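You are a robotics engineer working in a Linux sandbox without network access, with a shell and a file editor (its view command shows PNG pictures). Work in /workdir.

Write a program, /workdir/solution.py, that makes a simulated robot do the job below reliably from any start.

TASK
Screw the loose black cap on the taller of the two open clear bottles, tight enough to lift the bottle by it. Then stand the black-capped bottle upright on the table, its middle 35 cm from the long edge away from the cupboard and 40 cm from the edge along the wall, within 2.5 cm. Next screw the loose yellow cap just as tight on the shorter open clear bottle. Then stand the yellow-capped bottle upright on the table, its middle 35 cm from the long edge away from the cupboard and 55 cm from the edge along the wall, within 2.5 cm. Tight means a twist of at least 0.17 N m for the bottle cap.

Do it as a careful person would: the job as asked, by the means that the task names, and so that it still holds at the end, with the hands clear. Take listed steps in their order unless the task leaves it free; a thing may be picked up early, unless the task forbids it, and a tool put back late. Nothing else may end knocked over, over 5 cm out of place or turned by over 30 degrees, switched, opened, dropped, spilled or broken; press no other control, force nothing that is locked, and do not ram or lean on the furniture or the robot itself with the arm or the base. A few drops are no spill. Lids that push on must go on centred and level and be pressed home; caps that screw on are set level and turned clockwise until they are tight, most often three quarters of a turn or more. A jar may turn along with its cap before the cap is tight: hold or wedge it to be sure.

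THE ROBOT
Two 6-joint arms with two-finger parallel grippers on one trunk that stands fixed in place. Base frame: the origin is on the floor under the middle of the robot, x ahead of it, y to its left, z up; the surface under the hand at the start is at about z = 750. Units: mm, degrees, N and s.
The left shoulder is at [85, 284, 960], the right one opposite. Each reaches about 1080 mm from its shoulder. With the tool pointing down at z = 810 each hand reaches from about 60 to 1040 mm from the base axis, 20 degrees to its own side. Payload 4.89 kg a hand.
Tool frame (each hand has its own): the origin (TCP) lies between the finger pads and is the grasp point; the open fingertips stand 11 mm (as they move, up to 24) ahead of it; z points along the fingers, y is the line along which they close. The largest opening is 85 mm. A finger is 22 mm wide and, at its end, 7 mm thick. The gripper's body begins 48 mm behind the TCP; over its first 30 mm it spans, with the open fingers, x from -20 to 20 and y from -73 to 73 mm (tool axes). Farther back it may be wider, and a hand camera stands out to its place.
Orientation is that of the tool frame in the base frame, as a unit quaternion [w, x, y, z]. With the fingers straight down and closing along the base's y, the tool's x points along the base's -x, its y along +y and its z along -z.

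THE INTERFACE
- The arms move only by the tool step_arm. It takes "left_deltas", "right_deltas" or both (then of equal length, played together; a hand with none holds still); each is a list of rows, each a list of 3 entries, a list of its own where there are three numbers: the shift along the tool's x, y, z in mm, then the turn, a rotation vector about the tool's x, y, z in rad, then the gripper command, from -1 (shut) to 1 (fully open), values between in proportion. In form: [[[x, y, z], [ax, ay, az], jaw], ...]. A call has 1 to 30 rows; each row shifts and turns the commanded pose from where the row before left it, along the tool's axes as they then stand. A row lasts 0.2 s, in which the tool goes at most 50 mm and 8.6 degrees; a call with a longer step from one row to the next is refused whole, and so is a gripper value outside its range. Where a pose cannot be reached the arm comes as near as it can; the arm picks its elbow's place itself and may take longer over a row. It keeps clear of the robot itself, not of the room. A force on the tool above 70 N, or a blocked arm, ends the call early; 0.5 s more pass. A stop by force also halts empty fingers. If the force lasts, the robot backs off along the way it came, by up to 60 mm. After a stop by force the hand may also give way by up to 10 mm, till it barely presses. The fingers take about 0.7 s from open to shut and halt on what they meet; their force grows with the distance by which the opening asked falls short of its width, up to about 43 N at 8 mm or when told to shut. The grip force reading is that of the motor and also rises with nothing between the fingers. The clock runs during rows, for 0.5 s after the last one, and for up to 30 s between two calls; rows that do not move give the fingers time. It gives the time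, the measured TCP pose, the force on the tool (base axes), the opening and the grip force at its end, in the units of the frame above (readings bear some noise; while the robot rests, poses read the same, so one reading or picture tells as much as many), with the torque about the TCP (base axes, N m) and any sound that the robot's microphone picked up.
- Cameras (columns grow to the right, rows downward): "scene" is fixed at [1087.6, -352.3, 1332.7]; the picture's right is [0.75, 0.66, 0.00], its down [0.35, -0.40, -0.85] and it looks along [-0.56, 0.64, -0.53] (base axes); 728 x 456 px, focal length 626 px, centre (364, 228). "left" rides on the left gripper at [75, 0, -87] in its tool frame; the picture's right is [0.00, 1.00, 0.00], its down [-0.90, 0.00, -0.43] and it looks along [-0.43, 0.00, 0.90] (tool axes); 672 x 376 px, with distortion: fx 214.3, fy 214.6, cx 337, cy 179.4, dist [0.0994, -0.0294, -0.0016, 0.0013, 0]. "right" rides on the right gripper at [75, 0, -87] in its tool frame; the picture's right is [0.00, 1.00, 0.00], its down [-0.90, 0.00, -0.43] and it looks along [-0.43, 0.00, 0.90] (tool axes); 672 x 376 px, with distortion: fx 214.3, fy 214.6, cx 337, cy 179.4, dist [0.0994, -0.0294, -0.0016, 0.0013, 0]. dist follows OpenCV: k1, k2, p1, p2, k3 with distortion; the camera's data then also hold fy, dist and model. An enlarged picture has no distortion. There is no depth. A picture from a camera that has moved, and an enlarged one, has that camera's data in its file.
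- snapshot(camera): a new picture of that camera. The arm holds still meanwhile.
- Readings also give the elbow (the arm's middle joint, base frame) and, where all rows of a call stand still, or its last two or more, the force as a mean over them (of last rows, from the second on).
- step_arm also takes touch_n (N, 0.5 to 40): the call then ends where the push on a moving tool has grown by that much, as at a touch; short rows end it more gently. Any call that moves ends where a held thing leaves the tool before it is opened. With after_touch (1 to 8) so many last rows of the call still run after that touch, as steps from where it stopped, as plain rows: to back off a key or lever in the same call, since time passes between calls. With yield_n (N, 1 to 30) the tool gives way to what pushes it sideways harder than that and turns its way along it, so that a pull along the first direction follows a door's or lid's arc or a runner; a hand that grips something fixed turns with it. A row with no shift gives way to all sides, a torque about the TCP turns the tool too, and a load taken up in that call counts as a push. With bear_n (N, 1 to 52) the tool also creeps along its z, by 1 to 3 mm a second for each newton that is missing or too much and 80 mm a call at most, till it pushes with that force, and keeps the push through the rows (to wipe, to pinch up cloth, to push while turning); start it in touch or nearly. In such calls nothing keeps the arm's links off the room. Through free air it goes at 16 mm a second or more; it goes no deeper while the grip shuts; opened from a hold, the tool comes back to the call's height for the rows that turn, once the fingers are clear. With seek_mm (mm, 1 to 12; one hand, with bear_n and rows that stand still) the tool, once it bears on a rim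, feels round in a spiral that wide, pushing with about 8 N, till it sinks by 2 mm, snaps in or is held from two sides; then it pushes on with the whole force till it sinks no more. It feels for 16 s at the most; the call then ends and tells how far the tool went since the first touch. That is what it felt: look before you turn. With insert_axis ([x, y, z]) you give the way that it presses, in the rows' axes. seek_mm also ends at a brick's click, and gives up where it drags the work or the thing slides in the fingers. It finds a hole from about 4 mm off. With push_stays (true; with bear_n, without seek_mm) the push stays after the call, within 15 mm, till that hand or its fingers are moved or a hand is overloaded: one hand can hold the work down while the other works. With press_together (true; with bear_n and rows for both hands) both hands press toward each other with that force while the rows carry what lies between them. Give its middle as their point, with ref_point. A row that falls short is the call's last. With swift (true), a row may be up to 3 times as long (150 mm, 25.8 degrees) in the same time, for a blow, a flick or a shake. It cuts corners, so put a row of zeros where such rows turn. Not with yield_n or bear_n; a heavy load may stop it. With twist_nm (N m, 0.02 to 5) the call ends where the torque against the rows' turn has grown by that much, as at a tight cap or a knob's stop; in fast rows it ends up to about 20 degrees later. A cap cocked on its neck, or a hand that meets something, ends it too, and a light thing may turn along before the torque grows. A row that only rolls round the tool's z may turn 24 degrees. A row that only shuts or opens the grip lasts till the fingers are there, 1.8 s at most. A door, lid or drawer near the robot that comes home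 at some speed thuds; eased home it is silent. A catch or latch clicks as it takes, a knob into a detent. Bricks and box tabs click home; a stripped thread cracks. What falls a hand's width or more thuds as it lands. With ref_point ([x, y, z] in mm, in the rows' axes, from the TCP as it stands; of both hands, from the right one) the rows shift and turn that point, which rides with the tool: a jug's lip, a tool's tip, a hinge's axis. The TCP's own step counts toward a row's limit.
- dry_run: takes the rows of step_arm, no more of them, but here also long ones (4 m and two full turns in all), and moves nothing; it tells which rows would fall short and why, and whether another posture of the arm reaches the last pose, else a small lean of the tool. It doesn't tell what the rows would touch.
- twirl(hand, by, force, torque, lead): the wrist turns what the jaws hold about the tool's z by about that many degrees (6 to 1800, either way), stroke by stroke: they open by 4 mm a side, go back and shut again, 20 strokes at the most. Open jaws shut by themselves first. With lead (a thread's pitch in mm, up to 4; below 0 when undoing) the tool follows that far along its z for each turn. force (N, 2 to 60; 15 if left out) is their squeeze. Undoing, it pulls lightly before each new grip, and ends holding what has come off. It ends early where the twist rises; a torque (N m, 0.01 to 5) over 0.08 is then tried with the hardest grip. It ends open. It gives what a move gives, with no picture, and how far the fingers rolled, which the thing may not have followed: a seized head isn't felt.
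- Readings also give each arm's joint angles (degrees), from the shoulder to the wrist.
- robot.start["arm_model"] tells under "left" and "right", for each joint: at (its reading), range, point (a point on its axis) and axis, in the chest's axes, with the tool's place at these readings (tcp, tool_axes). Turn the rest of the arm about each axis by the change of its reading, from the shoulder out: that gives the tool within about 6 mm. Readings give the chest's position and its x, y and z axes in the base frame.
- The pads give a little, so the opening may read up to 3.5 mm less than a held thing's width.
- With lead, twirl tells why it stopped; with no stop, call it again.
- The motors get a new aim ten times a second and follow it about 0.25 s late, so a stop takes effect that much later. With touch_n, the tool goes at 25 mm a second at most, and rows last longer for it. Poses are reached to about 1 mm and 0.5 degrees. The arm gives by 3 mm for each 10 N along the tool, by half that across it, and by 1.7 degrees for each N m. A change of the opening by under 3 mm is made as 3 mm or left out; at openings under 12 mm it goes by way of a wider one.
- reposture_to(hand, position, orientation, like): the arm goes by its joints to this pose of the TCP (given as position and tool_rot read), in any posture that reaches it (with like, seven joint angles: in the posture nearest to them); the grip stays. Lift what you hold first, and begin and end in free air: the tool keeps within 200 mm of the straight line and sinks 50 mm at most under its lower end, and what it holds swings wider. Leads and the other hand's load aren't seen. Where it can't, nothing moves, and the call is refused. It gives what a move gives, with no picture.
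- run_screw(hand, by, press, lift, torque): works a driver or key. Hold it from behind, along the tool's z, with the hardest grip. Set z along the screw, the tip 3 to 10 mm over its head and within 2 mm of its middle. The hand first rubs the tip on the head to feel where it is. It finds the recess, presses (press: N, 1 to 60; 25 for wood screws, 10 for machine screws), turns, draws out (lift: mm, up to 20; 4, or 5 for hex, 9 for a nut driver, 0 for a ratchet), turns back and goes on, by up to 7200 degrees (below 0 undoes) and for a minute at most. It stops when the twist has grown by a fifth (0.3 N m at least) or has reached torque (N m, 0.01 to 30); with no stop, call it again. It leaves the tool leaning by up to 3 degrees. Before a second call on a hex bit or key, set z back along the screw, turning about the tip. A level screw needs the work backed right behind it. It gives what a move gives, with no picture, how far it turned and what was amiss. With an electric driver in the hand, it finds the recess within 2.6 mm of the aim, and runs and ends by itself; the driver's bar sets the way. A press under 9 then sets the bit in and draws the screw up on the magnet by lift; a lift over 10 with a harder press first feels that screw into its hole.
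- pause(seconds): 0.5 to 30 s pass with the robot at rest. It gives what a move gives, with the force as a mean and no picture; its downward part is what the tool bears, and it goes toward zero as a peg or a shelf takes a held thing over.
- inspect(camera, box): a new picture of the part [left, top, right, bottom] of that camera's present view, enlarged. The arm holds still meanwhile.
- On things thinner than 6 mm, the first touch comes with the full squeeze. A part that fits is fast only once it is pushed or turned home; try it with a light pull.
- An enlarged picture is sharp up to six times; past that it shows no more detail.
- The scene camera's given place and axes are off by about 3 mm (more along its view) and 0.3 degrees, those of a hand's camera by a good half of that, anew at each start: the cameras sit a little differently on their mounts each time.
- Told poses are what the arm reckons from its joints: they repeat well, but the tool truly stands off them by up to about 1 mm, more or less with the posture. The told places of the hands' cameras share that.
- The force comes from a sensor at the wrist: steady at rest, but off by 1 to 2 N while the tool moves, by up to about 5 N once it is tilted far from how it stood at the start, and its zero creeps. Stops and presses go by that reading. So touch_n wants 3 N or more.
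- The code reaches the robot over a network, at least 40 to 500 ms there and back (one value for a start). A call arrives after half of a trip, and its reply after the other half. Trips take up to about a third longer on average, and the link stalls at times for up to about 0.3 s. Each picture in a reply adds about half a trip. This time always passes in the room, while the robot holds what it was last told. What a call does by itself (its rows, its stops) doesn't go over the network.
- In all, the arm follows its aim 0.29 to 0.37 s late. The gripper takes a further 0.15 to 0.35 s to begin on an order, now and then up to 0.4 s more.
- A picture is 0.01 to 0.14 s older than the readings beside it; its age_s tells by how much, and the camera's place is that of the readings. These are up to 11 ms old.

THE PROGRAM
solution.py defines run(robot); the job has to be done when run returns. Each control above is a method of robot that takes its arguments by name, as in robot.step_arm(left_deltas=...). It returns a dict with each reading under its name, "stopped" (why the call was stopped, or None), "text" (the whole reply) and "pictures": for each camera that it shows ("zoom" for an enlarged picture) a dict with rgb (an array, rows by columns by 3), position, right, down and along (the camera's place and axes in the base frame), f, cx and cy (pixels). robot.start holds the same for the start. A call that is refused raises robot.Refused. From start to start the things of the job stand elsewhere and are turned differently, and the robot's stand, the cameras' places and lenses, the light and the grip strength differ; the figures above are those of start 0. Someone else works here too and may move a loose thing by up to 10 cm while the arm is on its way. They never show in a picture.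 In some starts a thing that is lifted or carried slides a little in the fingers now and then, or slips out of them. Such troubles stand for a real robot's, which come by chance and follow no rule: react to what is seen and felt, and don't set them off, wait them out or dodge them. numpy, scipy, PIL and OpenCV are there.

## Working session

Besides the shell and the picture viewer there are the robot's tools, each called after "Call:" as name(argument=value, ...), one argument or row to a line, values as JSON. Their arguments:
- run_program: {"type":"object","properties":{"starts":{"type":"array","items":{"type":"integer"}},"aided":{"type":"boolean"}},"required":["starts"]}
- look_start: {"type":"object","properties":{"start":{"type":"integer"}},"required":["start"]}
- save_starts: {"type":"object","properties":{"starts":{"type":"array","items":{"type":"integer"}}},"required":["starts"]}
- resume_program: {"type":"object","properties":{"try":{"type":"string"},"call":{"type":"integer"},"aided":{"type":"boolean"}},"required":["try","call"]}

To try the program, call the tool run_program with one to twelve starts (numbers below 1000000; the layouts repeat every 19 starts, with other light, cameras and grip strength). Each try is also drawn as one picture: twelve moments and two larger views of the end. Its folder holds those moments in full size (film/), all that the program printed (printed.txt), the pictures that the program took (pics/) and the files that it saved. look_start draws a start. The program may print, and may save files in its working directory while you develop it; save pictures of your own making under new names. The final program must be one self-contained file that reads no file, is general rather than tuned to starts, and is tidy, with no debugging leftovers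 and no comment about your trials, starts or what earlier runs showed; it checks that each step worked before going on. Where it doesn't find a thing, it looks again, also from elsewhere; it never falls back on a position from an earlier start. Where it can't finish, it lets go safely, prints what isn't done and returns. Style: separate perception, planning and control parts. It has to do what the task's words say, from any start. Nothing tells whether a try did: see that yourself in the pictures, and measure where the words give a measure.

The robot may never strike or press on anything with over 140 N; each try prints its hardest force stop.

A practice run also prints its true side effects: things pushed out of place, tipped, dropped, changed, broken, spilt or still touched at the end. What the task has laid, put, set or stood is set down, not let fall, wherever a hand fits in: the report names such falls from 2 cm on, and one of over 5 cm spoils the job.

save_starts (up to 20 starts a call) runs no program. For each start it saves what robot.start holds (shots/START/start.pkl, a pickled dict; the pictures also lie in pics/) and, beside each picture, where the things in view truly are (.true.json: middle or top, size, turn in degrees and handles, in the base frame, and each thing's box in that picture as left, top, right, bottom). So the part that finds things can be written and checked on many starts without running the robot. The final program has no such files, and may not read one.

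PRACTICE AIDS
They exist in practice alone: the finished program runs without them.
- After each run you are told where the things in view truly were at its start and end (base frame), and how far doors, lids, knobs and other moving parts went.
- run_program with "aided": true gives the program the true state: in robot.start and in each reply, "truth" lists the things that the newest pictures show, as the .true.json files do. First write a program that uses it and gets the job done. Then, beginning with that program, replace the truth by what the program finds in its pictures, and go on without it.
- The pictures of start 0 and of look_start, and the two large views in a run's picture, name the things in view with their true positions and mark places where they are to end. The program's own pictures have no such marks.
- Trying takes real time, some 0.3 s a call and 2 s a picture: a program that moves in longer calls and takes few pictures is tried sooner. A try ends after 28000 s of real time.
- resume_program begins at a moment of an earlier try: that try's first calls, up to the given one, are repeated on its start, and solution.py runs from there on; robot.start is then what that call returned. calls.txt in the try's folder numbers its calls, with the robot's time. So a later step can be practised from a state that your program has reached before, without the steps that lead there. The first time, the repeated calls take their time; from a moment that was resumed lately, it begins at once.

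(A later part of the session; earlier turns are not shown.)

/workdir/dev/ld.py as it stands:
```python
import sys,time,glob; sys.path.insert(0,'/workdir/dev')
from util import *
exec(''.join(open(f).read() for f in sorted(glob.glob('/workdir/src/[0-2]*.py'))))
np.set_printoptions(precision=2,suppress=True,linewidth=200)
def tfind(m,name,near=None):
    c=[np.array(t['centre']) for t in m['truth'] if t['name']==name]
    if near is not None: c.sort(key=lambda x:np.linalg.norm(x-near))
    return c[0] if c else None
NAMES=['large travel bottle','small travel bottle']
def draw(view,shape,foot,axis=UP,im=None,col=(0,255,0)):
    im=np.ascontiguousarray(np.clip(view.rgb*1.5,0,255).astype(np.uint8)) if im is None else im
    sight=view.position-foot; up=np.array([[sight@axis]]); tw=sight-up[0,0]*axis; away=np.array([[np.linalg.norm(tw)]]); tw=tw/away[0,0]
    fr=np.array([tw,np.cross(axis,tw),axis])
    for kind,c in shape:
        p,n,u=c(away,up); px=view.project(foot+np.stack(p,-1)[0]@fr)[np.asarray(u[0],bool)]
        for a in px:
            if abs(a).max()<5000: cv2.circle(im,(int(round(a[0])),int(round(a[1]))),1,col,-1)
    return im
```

```bash
cd /workdir && cat src/40*.py; cat dev/rec.py
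```

```text
ATTEMPTS = 40
PLACE_TOLERANCE = 14.0
SLIDE_TOLERANCE = 4.5       # a cap that sits this far off in the fingers still finds the neck
SNUG_TWIST = 0.15           # ends the free run of a cap
TIGHT_TWIST = 0.33
LEAST_TURN, MOST_TURN = 200.0, 900.0
PARKING = (np.array([540.0, -280.0, 980.0]), side_axes(50, 32))
LOOKOUTS = [(np.array(position, float), top_axes(heading, lean)) for position, heading, lean in (
    ((600, 330, 1130), -15, 15), ((760, 0, 1130), 0, 10),
    ((660, 380, 1060), -45, 20), ((600, 20, 1060), 20, 20),
    ((800, 280, 1100), 0, 0), ((700, -40, 1080), 50, 15))]


class Job:
    """Does the steps in their order; after a setback it looks anew and goes on from what it sees."""

    def __init__(self, robot):
        link, self.planner = Link(robot), Planner(robot.start)
        self.top = Hand(link, "left", self.planner.top, 0.0)
        self.holder = Hand(link, "right", self.planner.holder, 220.0)
        hands = self.top, self.holder
        self.top_camera = Camera(link, "left", hands, self.top)
        self.holder_camera = Camera(link, "right", hands, self.holder)
        self.scene_camera = Camera(link, "scene", hands)
        self.bottles = bottles_of_the_job()
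        self.layout = Layout(None, self.bottles)
        self.holder_turned = False

    def run(self):
        """Gives the steps that are not done."""
        for attempt in range(ATTEMPTS):
            try:
                self.clear_hands()
                self.survey(attempt)
                if all(bottle.placed for bottle in self.bottles):
                    return []
                self.work(attempt)
            except Setback as setback:
                print(f"Looking again: {setback}.")
        with suppress(Setback):
            self.clear_hands()
        return ([f"screwing on the {bottle.cap.name}" for bottle in self.bottles if not bottle.tight]
                + [f"standing the {bottle.name} at its place" for bottle in self.bottles if not bottle.placed])

    def work(self, attempt):
        caps = self.layout.things(but=self.bottles)
        if caps and not self.top_camera.correction.any():
            self.calibrate(caps[-1 - attempt % len(caps)])
        for bottle in self.bottles:
            if not bottle.upright:
                self.right(bottle)
        for bottle in self.bottles:
            if not bottle.tight:
                self.screw_on(bottle)
            if not bottle.placed:
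                self.stand(bottle)

    # Looking

    def survey(self, attempt):
        """Looks over the table with all cameras, each time from other places."""
        layout, first = self.layout, 2 * attempt % len(LOOKOUTS)
        self.top.move(*LOOKOUTS[first])
        self.park_holder()
        cameras = self.top_camera, self.holder_camera, self.scene_camera
        if layout.table is None:
            layout.table = find_table([view for camera in cameras for view in (camera.first, camera.whole())])
        if layout.table is None:
            raise Setback("the table's edges were not found")
        outlooks = [camera.outlook(layout.table) for camera in cameras]
        self.top.move(*LOOKOUTS[first + 1])
        Survey(outlooks + [self.top_camera.outlook(layout.table)], layout).renew()
        for bottle in self.bottles:
            bottle.placed = (bottle.tight and bottle.present and bottle.upright
                             and apart(bottle.xy, layout.table.place(bottle.place)) < PLACE_TOLERANCE)
        for bottle in self.bottles:
            if not bottle.present:
                raise Setback(f"the {bottle.name} was not found")

    def calibrate(self, cap):
        """Finds how the left camera sits on its mount, by looking at a cap from several sides."""
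        views = []
        for heading, beyond in (-80, 0), (0, -60), (0, 90), (80, 0):
            self.travel(on_table(cap.xy, 165) + beyond * direction(heading), top_axes(heading))
            views.append(self.top_camera.view_of(cap, 20))
        correction = camera_correction(views, cap.xy)
        if correction is None:
            raise Setback(f"the {cap.name} was not seen at one place from all sides")
        self.top_camera.correction = correction

    def see(self, thing, views, reach=13.0):
        """Renews a thing's pose from close views, and gives its place."""
        if not thing.find(views, reach):
            thing.doubted.append(thing.xy)
            raise Setback(f"the {thing.name} is not where it was seen")
        return thing.xy

    def look_at(self, thing, camera=None):
        return self.see(thing, [(camera or self.top_camera).view_of(thing, 18)])

    def examine(self, thing):
        """Finds how a thing stands; one that lies or isn't plain to see is looked at from all sides."""
        views = []
        for pose in self.planner.lookouts(thing.xy):
            self.travel(*pose)
            views.append(self.top_camera.view_of(thing, 28))
            if thing.find(views, 24.0) and not thing.lying:
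                return
        self.see(thing, views, 24.0)

    def see_neck(self, bottle, heading):
        """The middle of a held bottle's rim, from two sides."""
        views = []
        for part in (-0.5, 0.5):
            self.travel(on_table(bottle.xy, bottle.length + 65), top_axes(heading + part * STROKE))
            views.append(self.top_camera.view_of(bottle, 6))
        return on_table(self.see(bottle, views, 8.0), bottle.length)

    def check_held_cap(self):
        """Makes sure that the cap still sits in the fingers about as it was taken."""
        top = self.top
        foot = top.position + CAP_DEPTH * top.axes[:, 2]
        view = self.top_camera.close_up(foot + CAP_HEIGHT / 2 * UP + 22 * BALL)
        fit, offset = find_held_cap(view, foot, top.axes)
        if not top.holds(CAP_RADIUS) or fit < HELD_CAP_SEEN or abs(offset) > SLIDE_TOLERANCE:
            raise Setback("the cap has slid in the fingers")

    # Getting about

    def room(self, *but):
        return Room.of(self.layout, but, self.holder.spheres())

    def travel(self, position, axes, lowest=TRAVEL_HEIGHT, clearance=CLEARANCE):
        """Takes the left hand up, across and down to a pose."""
        top = self.top
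        height = self.planner.crossing_height(self.room(), top.width, top.pose, (position, axes), lowest, clearance)
        top.rise_to(height)
        top.move(raised(position, height), axes)
        if height > position[2] + 0.5:
            top.move(position, axes, stride=25)

    def park_holder(self):
        if self.holder_turned:
            self.holder.move(*PARKING)
        else:
            self.holder.reposture(*PARKING, SIDE_POSTURE)
            self.holder_turned = True

    def clear_hands(self):
        """Opens both hands and takes them away from the things."""
        top, holder = self.top, self.holder
        if self.layout.clutter is None:
            return
        if top.position[2] < TABLE_Z + 160:
            top.open_to(max(top.width + 10, 46))
            top.shift(40 * UP, stride=12)
        self.travel(*LOOKOUTS[0])
        if holder.jaw == -1:
            holder.open_to(holder.width + 8)
            holder.open_to(holder.width + 24)
            holder.shift(-HOLD_BACK * direction(heading_of(holder.axes[:, 2])), stride=12)
        holder.rise_to(TABLE_Z + 200)
        self.park_holder()

    # Taking and putting

    def pick(self, thing, grip, radius, lift):
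        """Takes a thing where it is this thick, looking twice on the way down, and lifts it."""
        top, axis = self.top, thing.axis
        top.set_opening(grip.opening)
        self.travel(*grip.pose(thing.xy, HOVER))
        top.move(*grip.pose(self.look_at(thing), 20 + radius), stride=25)
        self.look_at(thing)
        if abs(thing.axis @ axis) < 0.95:
            raise Setback(f"the {thing.name} has turned")
        if top.feel(*grip.pose(thing.xy)):
            raise Setback(f"the fingers met the {thing.name} too early")
        top.grasp(radius, thing.name)
        thing.present = False
        top.shift(lift * UP, stride=lift / 3.5)

    def set_down(self, thing, position, axes):
        """Lowers the held thing until it stands, about at this pose of the hand, and leaves it."""
        top = self.top
        top.feel(position - 6 * UP, axes, force=3.5, stride=2)
        for wider in (8, 14):
            top.open_to(top.width + wider)
        top.shift(50 * UP, stride=12)
        thing.present = True

    @contextmanager
    def carrying(self, thing, grip):
        """If a carry goes wrong, sets the thing down below the hand or notes where it fell."""
        try:
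            yield
        except Setback:
            thing.xy = (self.top.position - grip.offset)[:2]
            if self.top.width > NECK_RADIUS:
                self.set_down(thing, *grip.pose(thing.xy))
            raise

    def carry(self, bottle, target):
        """Lifts a bottle by its cap or its neck and stands it at a spot."""
        plan = target is not None and self.planner.carry(self.layout, bottle, target)
        if not plan:
            raise Setback(f"no free way was found for the {bottle.name}")
        grip, path = plan
        self.pick(bottle, grip, CAP_RADIUS if bottle.capped else NECK_RADIUS, CARRY_LIFT)
        with self.carrying(bottle, grip):
            for xy in path[1:]:
                self.top.move(*grip.pose(xy, CARRY_LIFT), stride=14)
        bottle.xy = target
        self.set_down(bottle, *grip.pose(target))
        if apart(self.look_at(bottle), target) > 7:
            raise Setback(f"the {bottle.name} stands off its spot")

    def clear_spot(self, xy, reach, but):
        """Takes the standing bottles away from a place; tells whether there were any."""
        near = [bottle for bottle in self.bottles if bottle is not but and bottle.upright and apart(bottle.xy, xy) < reach]
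        for bottle in near:
            bottle.placed = False
            self.carry(bottle, self.planner.spot_aside(self.layout, bottle, xy))
        return bool(near)

    def stand(self, bottle):
        goal = self.layout.table.place(bottle.place)
        self.clear_spot(goal, 70, but=bottle)
        self.carry(bottle, goal)
        bottle.placed = True
        print(f"The {bottle.name} stands at its place.")

    def right(self, thing):
        """Turns a cap or a fallen bottle until it is seen to stand upright."""
        for _ in range(5):
            self.examine(thing)
            if thing.upright:
                return
            self.tip(thing)
        raise Setback(f"the {thing.name} does not stand upright")

    def tip(self, thing):
        """Puts a thing at a roomy spot and nearer to upright, or first makes room for that."""
        plan = self.planner.righting(self.room(thing), self.layout.table, thing)
        if plan:
            grip, (position, axes), moved = plan
            lift = thing.length / 2 + 10
            self.pick(thing, grip, thing.radius, lift)
            self.travel(position + lift * UP, axes, TABLE_Z, CLEARANCE + thing.length / 2)
            self.top.move(position + 10 * UP, axes, stride=10)
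            thing.xy, thing.axis = moved.xy, moved.axis
            self.set_down(thing, position, axes)
        elif not self.clear_spot(thing.xy, 120, but=thing):
            raise Setback(f"the {thing.name} is out of reach")

    # Screwing a cap on

    def screw_on(self, bottle):
        if not bottle.capped:
            self.ready_cap(bottle.cap)
        heading = self.ready_bottle(bottle)
        self.take_hold(bottle, heading)
        rim, axes = self.see_neck(bottle, heading), top_axes(heading + STROKE / 2)
        seat = rim + (CAP_DEPTH - SEAT_DEPTH) * UP
        if bottle.capped:
            self.reach_round_cap(seat, axes)
        else:
            self.seat_cap(bottle, rim, axes)
        if not self.turn_tight(bottle, seat, axes):
            self.unscrew(bottle, seat, heading)
            self.put_back(bottle.cap)
            raise Setback(f"the {bottle.cap.name} did not run true on its thread")
        bottle.tight = True
        self.clear_hands()
        print(f"The {bottle.cap.name} is tight.")

    def ready_cap(self, cap):
        """Sees to it that a loose cap stands on its open end where it can be taken."""
        if not cap.present:
            raise Setback(f"the {cap.name} was not found")
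        self.right(cap)
        if self.planner.cap_grip(self.room(cap), cap) is None:
            self.tip(cap)
            self.right(cap)

    def ready_bottle(self, bottle):
        """Moves a bottle if it can't be capped where it is, or if that keeps failing; gives the heading to hold it."""
        bottle.misses += 1
        heading = self.planner.hold(self.layout, bottle, bottle.xy)
        if heading is None or bottle.misses > 3:
            bottle.misses = 1
            self.carry(bottle, self.planner.spot_to_cap(self.layout, bottle))
            heading = self.planner.hold(self.layout, bottle, bottle.xy)
        if heading is None:
            raise Setback(f"there is no room to hold the {bottle.name}")
        return heading

    def take_hold(self, bottle, heading):
        """Holds a bottle from the side with the right hand."""
        holder, grip, back = self.holder, grip_from_side(bottle, heading), -HOLD_BACK * direction(heading)[:2]
        self.travel(*LOOKOUTS[0])
        holder.set_opening(grip.opening)
        holder.move(*grip.pose(bottle.xy + back, HOLD_RISE))
        before = self.look_at(bottle, self.holder_camera) + back
        holder.move(*grip.pose(before, 20), stride=25)
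        holder.move(*grip.pose(before), stride=8)
        if holder.feel(*grip.pose(self.look_at(bottle, self.holder_camera)), force=6, stride=5):
            holder.move(*grip.pose(before), stride=8)
            raise Setback(f"the right hand met something at the {bottle.name}")
        holder.grasp(bottle.radius, bottle.name)

    def seat_cap(self, bottle, rim, axes):
        """Fetches a cap, low over the table, and sets it level on the neck; puts it back if that fails."""
        top, cap, on_rim = self.top, bottle.cap, rim + CAP_DEPTH * UP
        grip = self.planner.cap_grip(self.room(cap), cap)
        if grip is None:
            raise Setback(f"there is no room to take the {cap.name}")
        try:
            self.pick(cap, grip, CAP_RADIUS, CARRY_LIFT)
            top.move(*self.planner.low_stretch(self.room(), top.width, top.pose, (on_rim, axes)), stride=30)
            self.travel(on_rim + 24 * UP, axes, lowest=TABLE_Z)
            top.move(on_rim + 7 * UP, axes, stride=10)
            self.check_held_cap()
            top.feel(on_rim - (SEAT_DEPTH + 6) * UP, axes, stride=2)
            if on_rim[2] - top.position[2] < SEAT_DEPTH - SLIDE_TOLERANCE:
                top.play([STILL] * 3, bear_n=6, seek_mm=5)
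            if not top.holds(CAP_RADIUS) or abs(on_rim[2] - top.position[2] - SEAT_DEPTH) > SLIDE_TOLERANCE:
                raise Setback("the cap did not sink onto the neck")
        except Setback:
            if top.holds(CAP_RADIUS):
                self.put_back(cap)
            elif not cap.present:
                bottle.misses = 0
            raise
        bottle.capped, bottle.turned = True, 0.0

    def put_back(self, cap):
        """Sets the held cap down where it came from."""
        self.top.shift(20 * UP, stride=6)
        grip = self.planner.cap_grip(self.room(), cap) or grip_from_above(bearing(self.top.axes)[0], 0)
        self.travel(*grip.pose(cap.xy, CARRY_LIFT), lowest=TABLE_Z)
        self.set_down(cap, *grip.pose(cap.xy))

    def reach_round_cap(self, seat, axes):
        """Brings the open fingers down beside a cap that sits on its neck."""
        self.top.set_opening(2 * CAP_RADIUS + 22)
        self.top.move(seat + 25 * UP, axes, stride=12)
        if self.top.feel(seat, axes):
            raise Setback("the fingers met the cap too early")

    def regrip(self, seat, axes):
        self.top.open_to(2 * CAP_RADIUS + 9)
        self.top.move(seat, axes)
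        self.top.grasp(CAP_RADIUS, "cap")

    def turn_tight(self, bottle, seat, axes):
        """Turns a seated cap clockwise until it is tight; tells whether it got so after a likely turn."""
        top, snug = self.top, False
        while bottle.turned < MOST_TURN:
            self.regrip(seat, axes)
            if not self.holder.holds(bottle.radius):
                raise Setback(f"the {bottle.name} is no longer held")
            start, zero = heading_of(top.axes[:, 1]), top.twist()
            tight = snug and self.press_home(zero)
            snug = not snug and self.run_down(zero)
            bottle.turned += wrapped(start - heading_of(top.axes[:, 1]))
            if tight:
                return bottle.turned > LEAST_TURN
        return False

    def run_down(self, zero):
        """One quick stroke; tells whether the cap began to resist."""
        step = UP * (THREAD_PITCH * 4 / 360 + 0.03), UP * np.radians(4)
        stopped = self.top.play([step] * int(STROKE / 4), twist_nm=SNUG_TWIST)
        return bool(stopped) or self.top.twist() - zero > 0.1

    def press_home(self, zero):
        """One slow stroke, with the twist read at rest; tells whether the cap got tight."""
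        twists = []
        for _ in range(int(STROKE / 3)):
            self.top.play([(0 * UP, UP * np.radians(2))])
            twists.append(self.top.twist() - zero)
            if twists[-1] > TIGHT_TWIST:
                return True
        return np.median(twists[-8:]) > 0.22

    def unscrew(self, bottle, seat, heading):
        """Turns a cap back until its thread is free, and keeps hold of it."""
        step = -UP * THREAD_PITCH * 4 / 360, -UP * np.radians(4)
        for _ in range(int(min(bottle.turned, 400) / STROKE) + 2):
            self.regrip(seat, top_axes(heading - STROKE / 2))
            self.top.play([step] * int(STROKE / 4))
        bottle.turned = 0.0
        if self.top.feel(self.top.position + 14 * UP, self.top.axes, force=8):
            raise Setback(f"the {bottle.cap.name} does not come off")
        bottle.capped = False


def run(robot):
    undone = Job(robot).run()
    print("Not done: " + "; ".join(undone) + "." if undone else "The job is done.")


# ---- practice recorder (not part of the final program) ----
import pickle,builtins,sys,traceback
LOG=[]
def print(*a): LOG.append(' '.join(str(x) for x in a))
np.set_printoptions(precision=1,suppress=True)
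def _where(depth=2):
    f=sys._getframe(depth); names=[]
    while f:
        if 'self' in f.f_locals and isinstance(f.f_locals['self'],Job): names.append(f.f_code.co_name)
        f=f.f_back
    return '<'.join(n for n in names if n not in('run','h','work','see','look_at'))
class Rec:
    def __init__(s,robot):
        s.robot=robot; s.Refused=robot.Refused; s.start=robot.start; s.meta=[]; s.n=0; s.last=robot.start; s.truth=None; s.calls=[]
    def __getattr__(s,name):
        def f(**k):
            s.n+=1; w=_where(); r=getattr(s.robot,name)(**k)
            if 'left_position' in r:
                s.last=r
                ex=[l[:150] for l in r['text'].split('\n') if not l.startswith(('left_','right_','chest','time_s','left joints','right joints')) and 'as much as was asked' not in l and 'amount asked' not in l]
                if ex: print('  !',s.n,r['time_s'],w,name,ex,r['left_position'],r['left_gripper_width'],r['right_gripper_width'])
                s.calls.append((s.n,w,name,{a:b for a,b in k.items() if 'deltas' not in a},{a:b for a,b in r.items() if a.startswith(('left','right','time','stopped'))}))
            if r.get('truth'): s.truth=r['truth']
            for c,p in r.get('pictures',{}).items():
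                s.meta.append(dict(n=s.n,tag=w,camera=k.get('camera'),kind=c,cam={a:b for a,b in p.items() if a!='rgb'},truth=r.get('truth'),read={a:b for a,b in s.last.items() if a.startswith(('left','right','time'))}))
            return r
        return f
REC=None
def _near(xy,names=None):
    c=[t for t in (REC.truth or []) if 'centre' in t and (t['name'] in names if names else True)]
    if not c: return ''
    t=min(c,key=lambda t:apart(t['centre'],xy)); return 'err %s z %s tilt %s'%(np.array(xy[:2])-t['centre'][:2],t['centre'][2],t.get('tilt'))
_fits=[]
def _spy(name):
    g=globals()[name]
    def h(*a):
        r=g(*a); _fits.append(round(r[0],2)); return r
    globals()[name]=h
_spy('find_standing'); _spy('find_lying')
def _spy_find(cls,names):
    g=cls.find
    def h(self,views,reach):
        _fits.clear(); xy=self.xy; r=g(self,views,reach)
        hol='hollow %.2f %.2f'%(hollowness(views,self.middle,-self.axis),hollowness(views,self.middle,self.axis)) if cls is Cap else ''
        print('  ',REC.n,_where(),self.name,_fits,self.xy,'up' if self.upright else round(heading_of(self.axis)) if self.lying else 'down',hol,'moved',self.xy-xy,_near(self.xy,names)); return r
    cls.find=h
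_spy_find(Cap,['bottle cap']); _spy_find(Bottle,['large travel bottle','small travel bottle'])
_cc=camera_correction
def camera_correction(*a):
    r=_cc(*a); print('  correction',r); return r
_settle=Survey.settle
def _settle2(self,thing,scores,least,ranks,height,shades):
    pk=(scores==ndimage.maximum_filter(scores,15))&(scores>least*.8)
    _settle(self,thing,scores,least,ranks,height,shades)
    print('     ',thing.name,'L' if thing.lying else '',thing.present and thing.xy,[(f[:2].round().astype(int).tolist(),round(float(s),2),self.colour(f+height*UP)[:3]) for s,f in sorted(zip(scores[pk],self.grid[pk]),key=lambda a:-a[0])[:4]])
Survey.settle=_settle2
_ren=Survey.renew
def _renew(self):
    _ren(self); L=self.layout; print('  ',REC.n,'layout t',REC.last['time_s'],L.table.corner,round(L.table.heading,2),'capped',[bool(b.capped) for b in L.bottles],L.clutter.n)
Survey.renew=_renew
def _wrap(name,after):
    g=getattr(Job,name)
    def h(self,*a,**k):
        r=g(self,*a,**k); print('  ',REC.n,name,after(self,r,*a)); return r
    setattr(Job,name,h)
_wrap('seat_cap',lambda s,r,b,rim,*a:s.top.position-rim-CAP_DEPTH*UP)
_fh=find_held_cap
def find_held_cap(*a):
    r=_fh(*a); print('  ',REC.n,'held cap',np.array(r)*[100,1]); return r
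_wrap('run_down',lambda s,r,z:(r,float(round(s.top.reading('torque')[2]-z,2)),s.top.reading('wrist_force')))
_wrap('press_home',lambda s,r,z:(r,float(round(s.top.reading('torque')[2]-z,2)),s.top.reading('wrist_force')))
_wrap('turn_tight',lambda s,r,b,*a:(r,round(b.turned)))
_rt=Planner.righting
def _righting(self,room,table,thing):
    r=_rt(self,room,table,thing); print('   righting',thing.name,r and (bearing(r[0].axes),bearing(r[1][1]),r[2].xy,r[2].axis)); return r
Planner.righting=_righting
_run=run
def run(robot):
    global REC
    REC=Rec(robot)
    try: globals().get('experiment',_run)(REC)
    except Exception: print('CRASH',traceback.format_exc())
    finally:
        open('log.txt','w').write('\n'.join(LOG)+'\n'); builtins.print([l.replace('Looking again: ','')[:100] for l in LOG if l.startswith(('Looking','Not done','The job','CRASH'))][-6:],REC.last['time_s'])
        pickle.dump(REC.meta,open('meta.pkl','wb')); pickle.dump(REC.calls,open('calls.pkl','wb'))
```

Call:
run_program(
  starts=[120,125,126,111],
  aided=true,
)

```text
start 120: the program ran to its end; ended at 573 s after 311 calls; force stops 0; side effects: none; picture: runs/012_start120/film.png
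truly, at the start (base frame, mm): large travel bottle middle [754.0, 182.0, 803.0], turned 132.0 degrees; table top top [1000.0, -25.0, 750.0], turned 0.0 degrees; small travel bottle middle [810.0, 1.0, 785.0], turned 111.0 degrees; bottle cap middle [650.0, 230.0, 758.0], turned 0.0 degrees; bottle cap middle [650.0, 60.0, 758.0], turned 0.0 degrees; white spray button middle [999.0, 446.0, 859.0], slid to -0.0 (shut 0.0, open 5.0); spray hood middle [999.0, 446.0, 856.0], turned -25.0 degrees; spray top middle [999.0, 446.0, 803.0], turned -25.0 degrees; jar lid middle [890.0, -200.0, 779.0], turned 0.0 degrees; bottle cap middle [900.0, -330.0, 831.0], turned -85.0 degrees; slim spray bottle middle [999.0, 446.0, 795.0], turned -25.0 degrees
truly, at the end (base frame, mm): large travel bottle middle [878.0, 205.0, 803.0], turned 133.0 degrees; table top top [1000.0, -25.0, 750.0], turned 0.0 degrees; small travel bottle middle [878.0, 53.0, 785.0], turned 113.0 degrees; bottle cap middle [878.0, 53.0, 816.0], turned 140.0 degrees; bottle cap middle [878.0, 205.0, 851.0], turned 115.0 degrees; bottle cap middle [900.0, -330.0, 831.0], turned -85.0 degrees; jar lid middle [890.0, -200.0, 779.0], turned 0.0 degrees; medium travel bottle middle [900.0, -330.0, 793.0], turned -85.0 degrees; travel jar middle [890.0, -200.0, 766.0], turned 0.0 degrees
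truly, parts that move: white spray button slides from 0 (shut) to 5 (open) mm: -0 at the start, -0 to -0 on the way, -0 at the end; blue spray button slides from 0 (shut) to 5 (open) mm: -0 at the start, -0 to -0 on the way, -0 at the end; pump swivel turns from 0 (shut) to 360 (open) degrees: 0 at the start, 0 to 0 on the way, 0 at the end; soap pump slides from 0 (shut) to 11 (open) mm: -0 at the start, -0 to -0 on the way, -0 at the end
['The job is done.'] 571.4

start 125: the program ran to its end; ended at 497 s after 306 calls; force stops 0; side effects: none; picture: runs/012_start125/film.png
truly, at the start (base frame, mm): large travel bottle middle [798.0, 220.0, 803.0], turned 85.0 degrees; table top top [1000.0, 25.0, 750.0], turned 0.0 degrees; small travel bottle middle [816.0, 74.0, 785.0], turned 32.0 degrees; bottle cap middle [650.0, 110.0, 758.0], turned 0.0 degrees; bottle cap middle [650.0, 280.0, 758.0], turned 0.0 degrees; jar lid middle [890.0, -150.0, 779.0], turned 0.0 degrees; bottle cap middle [900.0, -280.0, 831.0], turned -85.0 degrees; travel jar middle [890.0, -150.0, 766.0], turned 0.0 degrees; medium travel bottle middle [900.0, -280.0, 793.0], turned -85.0 degrees
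truly, at the end (base frame, mm): large travel bottle middle [883.0, 257.0, 803.0], turned 84.0 degrees; table top top [1000.0, 25.0, 750.0], turned 0.0 degrees; small travel bottle middle [882.0, 109.0, 785.0], turned 33.0 degrees; bottle cap middle [882.0, 109.0, 816.0], turned 153.0 degrees; bottle cap middle [900.0, -280.0, 831.0], turned -85.0 degrees; medium travel bottle middle [900.0, -280.0, 793.0], turned -85.0 degrees; jar lid middle [890.0, -150.0, 779.0], turned 0.0 degrees; bottle cap middle [883.0, 257.0, 851.0], turned 92.0 degrees; travel jar middle [890.0, -150.0, 766.0], turned 0.0 degrees; kitchen scale tare button middle [854.0, -515.0, 769.0], slid to -0.0 (shut 0.0, open 2.0)
truly, parts that move: kitchen scale tare button slides from 0 (shut) to 2 (open) mm: -0 at the start, -0 to -0 on the way, -0 at the end; white spray button slides from 0 (shut) to 5 (open) mm: -0 at the start, -0 to -0 on the way, -0 at the end; blue spray button slides from 0 (shut) to 5 (open) mm: -0 at the start, -0 to -0 on the way, -0 at the end; pump swivel turns from 0 (shut) to 360 (open) degrees: 0 at the start, 0 to 0 on the way, 0 at the end; soap pump slides from 0 (shut) to 11 (open) mm: -0 at the start, -0 to -0 on the way, -0 at the end
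['The job is done.'] 495.6

start 126: the program ran to its end; ended at 445 s after 303 calls; force stops 0; side effects: none; picture: runs/012_start126/film.png
truly, at the start (base frame, mm): large travel bottle middle [753.0, 174.0, 803.0], turned 96.0 degrees; table top top [1000.0, 25.0, 750.0], turned 0.0 degrees; small travel bottle middle [786.0, 4.0, 785.0], turned 167.0 degrees; bottle cap middle [650.0, 110.0, 758.0], turned 0.0 degrees; bottle cap middle [650.0, 280.0, 758.0], turned 0.0 degrees; jar lid middle [890.0, -150.0, 779.0], turned 0.0 degrees; travel jar middle [890.0, -150.0, 766.0], turned 0.0 degrees; bottle cap middle [900.0, -280.0, 831.0], turned -85.0 degrees
truly, at the end (base frame, mm): large travel bottle middle [882.0, 249.0, 803.0], turned 96.0 degrees; table top top [1000.0, 25.0, 750.0], turned 0.0 degrees; small travel bottle middle [879.0, 99.0, 785.0], turned 165.0 degrees; bottle cap middle [879.0, 99.0, 816.0], turned 149.0 degrees; bottle cap middle [900.0, -280.0, 831.0], turned -85.0 degrees; medium travel bottle middle [900.0, -280.0, 793.0], turned -85.0 degrees; bottle cap middle [882.0, 249.0, 851.0], turned 120.0 degrees; jar lid middle [890.0, -150.0, 779.0], turned 0.0 degrees; travel jar middle [890.0, -150.0, 766.0], turned 0.0 degrees; kitchen scale tare button middle [854.0, -515.0, 769.0], slid to -0.0 (shut 0.0, open 2.0)
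truly, parts that move: kitchen scale tare button slides from 0 (shut) to 2 (open) mm: -0 at the start, -0 to -0 on the way, -0 at the end; white spray button slides from 0 (shut) to 5 (open) mm: -0 at the start, -0 to -0 on the way, -0 at the end; blue spray button slides from 0 (shut) to 5 (open) mm: -0 at the start, -0 to -0 on the way, -0 at the end; pump swivel turns from 0 (shut) to 360 (open) degrees: 0 at the start, 0 to 0 on the way, 0 at the end; soap pump slides from 0 (shut) to 11 (open) mm: -0 at the start, -0 to -0 on the way, -0 at the end
['The job is done.'] 444.7

start 111: the program ran to its end; ended at 487 s after 310 calls; force stops 0; side effects: none; picture: runs/012_start111/film.png
truly, at the start (base frame, mm): large travel bottle middle [718.0, 196.0, 803.0], turned 37.0 degrees; table top top [1000.0, -25.0, 750.0], turned 0.0 degrees; small travel bottle middle [707.0, -89.0, 785.0], turned -22.0 degrees; bottle cap middle [650.0, 230.0, 758.0], turned 0.0 degrees; bottle cap middle [650.0, 60.0, 758.0], turned 0.0 degrees
truly, at the end (base frame, mm): large travel bottle middle [883.0, 200.0, 803.0], turned 31.0 degrees; table top top [1000.0, -25.0, 750.0], turned 0.0 degrees; small travel bottle middle [883.0, 50.0, 785.0], turned -29.0 degrees; bottle cap middle [883.0, 50.0, 816.0], turned 52.0 degrees; bottle cap middle [900.0, -330.0, 831.0], turned -85.0 degrees; bottle cap middle [883.0, 200.0, 851.0], turned 94.0 degrees; jar lid middle [890.0, -200.0, 779.0], turned 0.0 degrees; medium travel bottle middle [900.0, -330.0, 793.0], turned -85.0 degrees; travel jar middle [890.0, -200.0, 766.0], turned 0.0 degrees
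truly, parts that move: white spray button slides from 0 (shut) to 5 (open) mm: -0 at the start, -0 to -0 on the way, -0 at the end; blue spray button slides from 0 (shut) to 5 (open) mm: -0 at the start, -0 to -0 on the way, -0 at the end; kitchen scale tare button slides from 0 (shut) to 2 (open) mm: -0 at the start, -0 to -0 on the way, -0 at the end; pump swivel turns from 0 (shut) to 360 (open) degrees: 0 at the start, 0 to 0 on the way, 0 at the end; soap pump slides from 0 (shut) to 11 (open) mm: -0 at the start, -0 to -0 on the way, -0 at the end
['The job is done.'] 486.6
```

```bash
cd /workdir && cp -r src dev/src_v3 && cut -c1-220 runs/012_start126/log.txt | head -90
```

```text
      taller bottle  [751.3 174.6] [([751, 175], 0.44, 'dar')]
      shorter bottle  [783.1   4.4] [([783, 4], 0.48, 'dar'), ([998, 496], 0.21, 'oth')]
      black cap  [649.3 280. ] [([649, 110], 0.81, 'yel'), ([649, 280], 0.77, 'dar'), ([1010, 501], 0.37, 'dar')]
      yellow cap  [648.5 110. ] [([649, 110], 0.81, 'yel'), ([1010, 501], 0.37, 'dar')]
   18 layout t 9.6 [533.5 650.6] -0.26 capped [False, False] 6960
  correction [-1.6  1.6  1.2]
   28 examine<right<ready_cap<screw_on black cap [0.9, 0.75] [649.9 279.8] up hollow 0.00 -0.27 moved [ 0.6 -0.2] err [-0.1 -0.2] z 758.0 tilt 0
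   30 pick<carry<ready_bottle<screw_on taller bottle [0.48] [752.3 174.2] up  moved [ 1.  -0.3] err [-0.7  0.2] z 803.0 tilt 0
   32 pick<carry<ready_bottle<screw_on taller bottle [0.53] [753.9 173.8] up  moved [ 1.6 -0.5] err [ 0.9 -0.2] z 803.0 tilt 0
   41 carry<ready_bottle<screw_on taller bottle [0.51] [708.8 -60.2] up  moved [-1.5  0. ] err [-0.2 -0.2] z 803.0 tilt 0
   44 take_hold<screw_on taller bottle [0.51] [709.2 -59.7] up  moved [0.4 0.5] err [0.2 0.3] z 803.0 tilt 0
   47 take_hold<screw_on taller bottle [0.27] [710.2 -57.9] up  moved [1.  1.8] err [1.2 2.1] z 803.0 tilt 0
   53 see_neck<screw_on taller bottle [0.45] [709.3 -60.1] up  moved [-0.9 -2.2] err [ 0.3 -0.1] z 803.0 tilt 0
   56 pick<seat_cap<screw_on black cap [0.84, 0.41] [649.9 280.1] up hollow 0.00 -0.26 moved [-0.   0.3] err [-0.1  0.1] z 758.0 tilt 0
   58 pick<seat_cap<screw_on black cap [0.87, 0.5] [650.  280.1] up hollow 0.00 -0.23 moved [0.1 0. ] err [0.  0.1] z 758.0 tilt 0
   66 held cap [51.5  0. ]
   67 seat_cap [-0.3 -0.3 -9.6]
   75 run_down (False, 0.04, array([ 0.7, -0.4,  2.6]))
   83 run_down (False, 0.04, array([0.3, 0.4, 3.1]))
   91 run_down (False, 0.02, array([-0.2,  0.5,  4.7]))
   99 run_down (False, 0.04, array([0.9, 0.1, 2.5]))
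   105 run_down (True, -0.17, array([0.4, 0. , 0.2]))
   140 press_home (True, 0.47, array([ 0.7, -0.2, -0.1]))
   140 turn_tight (True, 362)
The black cap is tight.
   151 pick<carry<stand taller bottle [0.61] [709.5 -60. ] up  moved [0.2 0.2] err [-0.5  0. ] z 803.0 tilt 0
   153 pick<carry<stand taller bottle [0.69] [709.3 -59.9] up  moved [-0.2  0. ] err [-0.7  0.1] z 803.0 tilt 0
   163 carry<stand taller bottle [0.68] [882.5 248.9] up  moved [ 0.8 -0.1] err [ 0.5 -0.1] z 803.0 tilt 0
The taller bottle stands at its place.
   165 examine<right<ready_cap<screw_on yellow cap [0.94, 0.81] [650.3 109.7] up hollow 0.00 -0.30 moved [ 1.7 -0.3] err [ 0.3 -0.3] z 758.0 tilt 0
   168 take_hold<screw_on shorter bottle [0.48] [786.5   4.9] up  moved [3.5 0.5] err [0.5 0.9] z 785.0 tilt 0
   171 take_hold<screw_on shorter bottle [0.3] [787.5   6.7] up  moved [1.  1.8] err [1.5 2.7] z 785.0 tilt 0
   180 see_neck<screw_on shorter bottle [0.33] [785.9   3.6] up  moved [-1.6 -3.1] err [-0.1 -0.4] z 785.0 tilt 0
   184 pick<seat_cap<screw_on yellow cap [0.94, 0.41] [650.3 109.9] up hollow 0.00 -0.24 moved [0.1 0.2] err [ 0.3 -0.1] z 758.0 tilt 0
   186 pick<seat_cap<screw_on yellow cap [0.93, 0.46] [650.3 109.9] up hollow 0.00 -0.29 moved [ 0. -0.] err [ 0.3 -0.1] z 758.0 tilt 0
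   194 held cap [55.6  0.1]
   195 seat_cap [-0.2  0.3 -9.2]
   203 run_down (False, 0.0, array([-0.6,  0.7,  4.5]))
   211 run_down (False, 0.0, array([-1.1,  0.4,  4.8]))
   219 run_down (False, 0.04, array([-3. ,  0.6,  3.1]))
   227 run_down (False, 0.01, array([-0.7,  0.5,  2.8]))
   233 run_down (True, -0.04, array([0.8, 0. , 0.3]))
   262 press_home (True, 0.34, array([0.7, 0. , 0.3]))
   262 turn_tight (True, 362)
The yellow cap is tight.
   273 pick<carry<stand shorter bottle [0.66] [785.9   3.3] up  moved [ 0.1 -0.3] err [-0.1 -0.7] z 785.0 tilt 0
   275 pick<carry<stand shorter bottle [0.73] [786.4   3.7] up  moved [0.5 0.4] err [ 0.4 -0.3] z 785.0 tilt 0
   284 carry<stand shorter bottle [0.75] [879.3  98.4] up  moved [-1.7 -0.5] err [ 0.3 -0.6] z 785.0 tilt 0
The shorter bottle stands at its place.
      taller bottle  [881.7 246.5] [([882, 246], 0.4, 'dar')]
      shorter bottle  [881.  99.] [([881, 99], 0.56, 'yel')]
   303 layout t 444.7 [533.5 650.6] -0.26 capped [True, True] 8340
The job is done.
```

View /workdir/runs/012_start126/film.png

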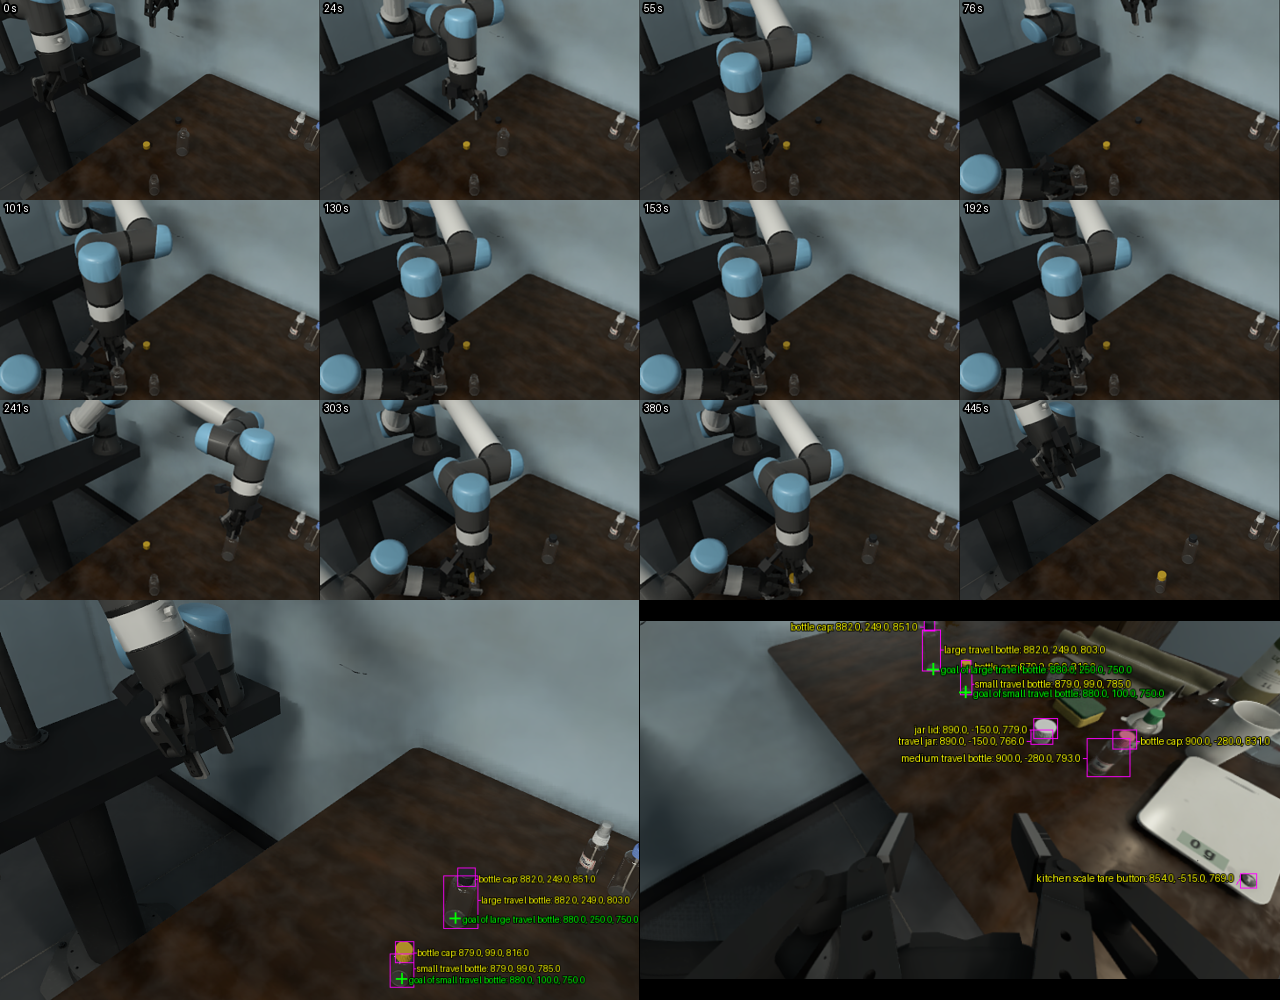

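```bash
cd /workdir && cat dev/t_plan.py | head -40; cat dev/t_right.py; cat dev/util.py; cat dev/v_sel.py; ls shots | tr '\n' ' '
```

```text
from ld import *
def layout_of(i):
    s=load(i); T=truth(i); P=Planner(s)
    g=lambda n:[np.array(t['centre'][:2]) for t in T if t['name']==n and (n!='bottle cap' or t['centre'][2]<770)]
    caps=sorted(g('bottle cap'),key=lambda c:-c[1]); bots=[g('large travel bottle')[0],g('small travel bottle')[0]]
    table=Table(caps[0]+[-120,370],0.)
    jar=np.array([on_table(table.place((360+a,800+b)),z) for a in range(-30,31,10) for b in range(-30,31,10) for z in range(8,60,10)])
    L=Layout(table,bottles_of_the_job(),cKDTree(jar))
    for b,xy,c in zip(L.bottles,bots,caps): b.xy,b.cap.xy=xy,c; b.present=b.cap.present=True
    return P,L
def one(i):
    P,L=layout_of(i); out=[]; table=L.table
    for b in L.bottles:
        t0=time.time(); h=P.hold(L,b,b.xy)
        if h is None:
            o=b.xy; b.xy=P.spot_to_cap(L,b); out.append(f'{o-table.corner}->{b.xy-table.corner}'); h=P.hold(L,b,b.xy)
        b.cap.present=False; b.capped=True
        goal=table.place(b.place); c=P.carry(L,b,goal); b.xy=goal
        out.append('H %.0f carry %s n%d t%.1f |'%(h,bearing(c[0].axes).round(),len(c[1]),time.time()-t0))
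    return ' '.join([str(i),str(table.corner.round())]+out)
if __name__=='__main__':
    from multiprocessing import Pool
    print(*Pool().map(one,range(19)),sep='\n')
from t_plan import *
def one(i):
    rng=np.random.default_rng(i); P,L=layout_of(i); out=[]
    parked=(np.array([540.0, -280.0, 980.0]), side_axes(50, 32)); H=np.vstack([hand_spheres(*parked,85),P.holder.links(P.holder.solve(*parked,SIDE_POSTURE))])
    for k in range(12):
        P,L=layout_of(i); b=L.bottles[k%2]; t=b if k>=8 else b.cap
        while True:
            t.xy=L.table.place((rng.uniform(30,430),rng.uniform(250,760))); t.axis=-UP if k<3 else direction(rng.uniform(-180,180))
            if Room.of(L,[t]).gaps(np.array([(c[0],c[1],760,c[2]) for c in t.columns()]))[0]>0: break
        o=t.xy-L.table.corner; a=heading_of(t.axis); n=0; t0=time.time()
        while not t.upright and n<5:
            r=P.righting(Room.of(L,[t],H),L.table,t); n+=1
            if r is None: n=-n; break
            t.xy,t.axis=r[2].xy,r[2].axis
        out.append((n,t.name,o.round().tolist(),round(a),round(min(apart(t.xy,x.xy) for x in L.bottles if x is not t)),L.table.corner.tolist(),round(time.time()-t0)))
    return out
if __name__=='__main__':
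    from multiprocessing import Pool
    import collections
    R=sum(Pool().map(one,range(19)),[]); print(collections.Counter(r[0] for r in R),max(r[-1] for r in R)); print(*[r for r in R if r[0]<0 or r[0]>3],sep='\n')
import pickle, json, numpy as np, cv2
from PIL import Image, ImageDraw
def load(i): return pickle.load(open(f'/workdir/shots/{i}/start.pkl','rb'))
def truth(i):
    T={}
    for c in ['scene','left','right']:
        for t in json.load(open(f'/workdir/shots/{i}/pics/000_{c}.true.json'))['things']:
            T[(t['name'],tuple(t.get('centre',t.get('top',[]))))]=t
    return list(T.values())
def proj(p,X):
    X=np.asarray(X,float)-p['position']
    x=X@p['right']; y=X@p['down']; z=X@p['along']
    x=x/z;y=y/z
    if 'dist' in p:
        k1,k2,p1,p2,k3=p['dist']; r2=x*x+y*y; s=1+k1*r2+k2*r2*r2+k3*r2**3
        x,y=x*s+2*p1*x*y+p2*(r2+2*x*x), y*s+p1*(r2+2*y*y)+2*p2*x*y
    return np.stack([p['cx']+p['f']*x,p['cy']+p.get('fy',p['f'])*y],-1)
def ortho(p,x0,x1,y0,y1,z=750,res=1.0):
    X,Y=np.meshgrid(np.arange(x0,x1,res),np.arange(y0,y1,res),indexing='ij')
    uv=proj(p,np.stack([X,Y,0*X+z],-1)).astype(np.float32)
    return cv2.remap(p['rgb'],uv[...,0],uv[...,1],cv2.INTER_LINEAR)
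def montage(ims,n,scale=1):
    w=max(i.shape[1] for i in ims);h=max(i.shape[0] for i in ims)
    M=np.zeros((h*((len(ims)+n-1)//n),w*n,3),np.uint8)
    for j,im in enumerate(ims):
        if im.ndim==2: im=np.dstack([im]*3)
        M[(j//n)*h:(j//n)*h+im.shape[0],(j%n)*w:(j%n)*w+im.shape[1]]=im
    return Image.fromarray(cv2.resize(M,None,fx=scale,fy=scale,interpolation=cv2.INTER_AREA if scale<1 else cv2.INTER_CUBIC))
import glob,os
def pics(run):
    meta=pickle.load(open(f'{run}/meta.pkl','rb'))
    fs=[f for f in sorted(glob.glob(f'{run}/pics/*.png'),key=lambda f:int(os.path.basename(f).split('_')[0])) if not os.path.basename(f).startswith('000_')]
    assert len(fs)==len(meta),(run,len(fs),len(meta))
    for m,f in zip(meta,fs): m['file']=f
    return meta
def pic(m): return dict(m['cam'],rgb=np.array(Image.open(m['file']).convert('RGB')))
from ld import *
ims=[]
for a in sys.argv[2:]:
    run,ns=a.split(':'); ms={m['n']:m for m in pics(glob.glob(f'/workdir/runs/{run}')[0])}
    for n in ns.split(','):
        m=ms[int(n)]; im=np.ascontiguousarray(np.clip(pic(m)['rgb']*1.5,0,255).astype(np.uint8)); cv2.putText(im,f"{run[-6:]} {m['n']} {m['tag'][:22]}",(4,16),0,.55,(0,255,0)); ims.append(im)
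n=int(sys.argv[1]); montage(ims,n,min(1,1900/(n*ims[0].shape[1]))).save('a.png')
0 1 10 11 12 13 14 15 16 17 18 2 3 4 5 6 7 8 9 
```

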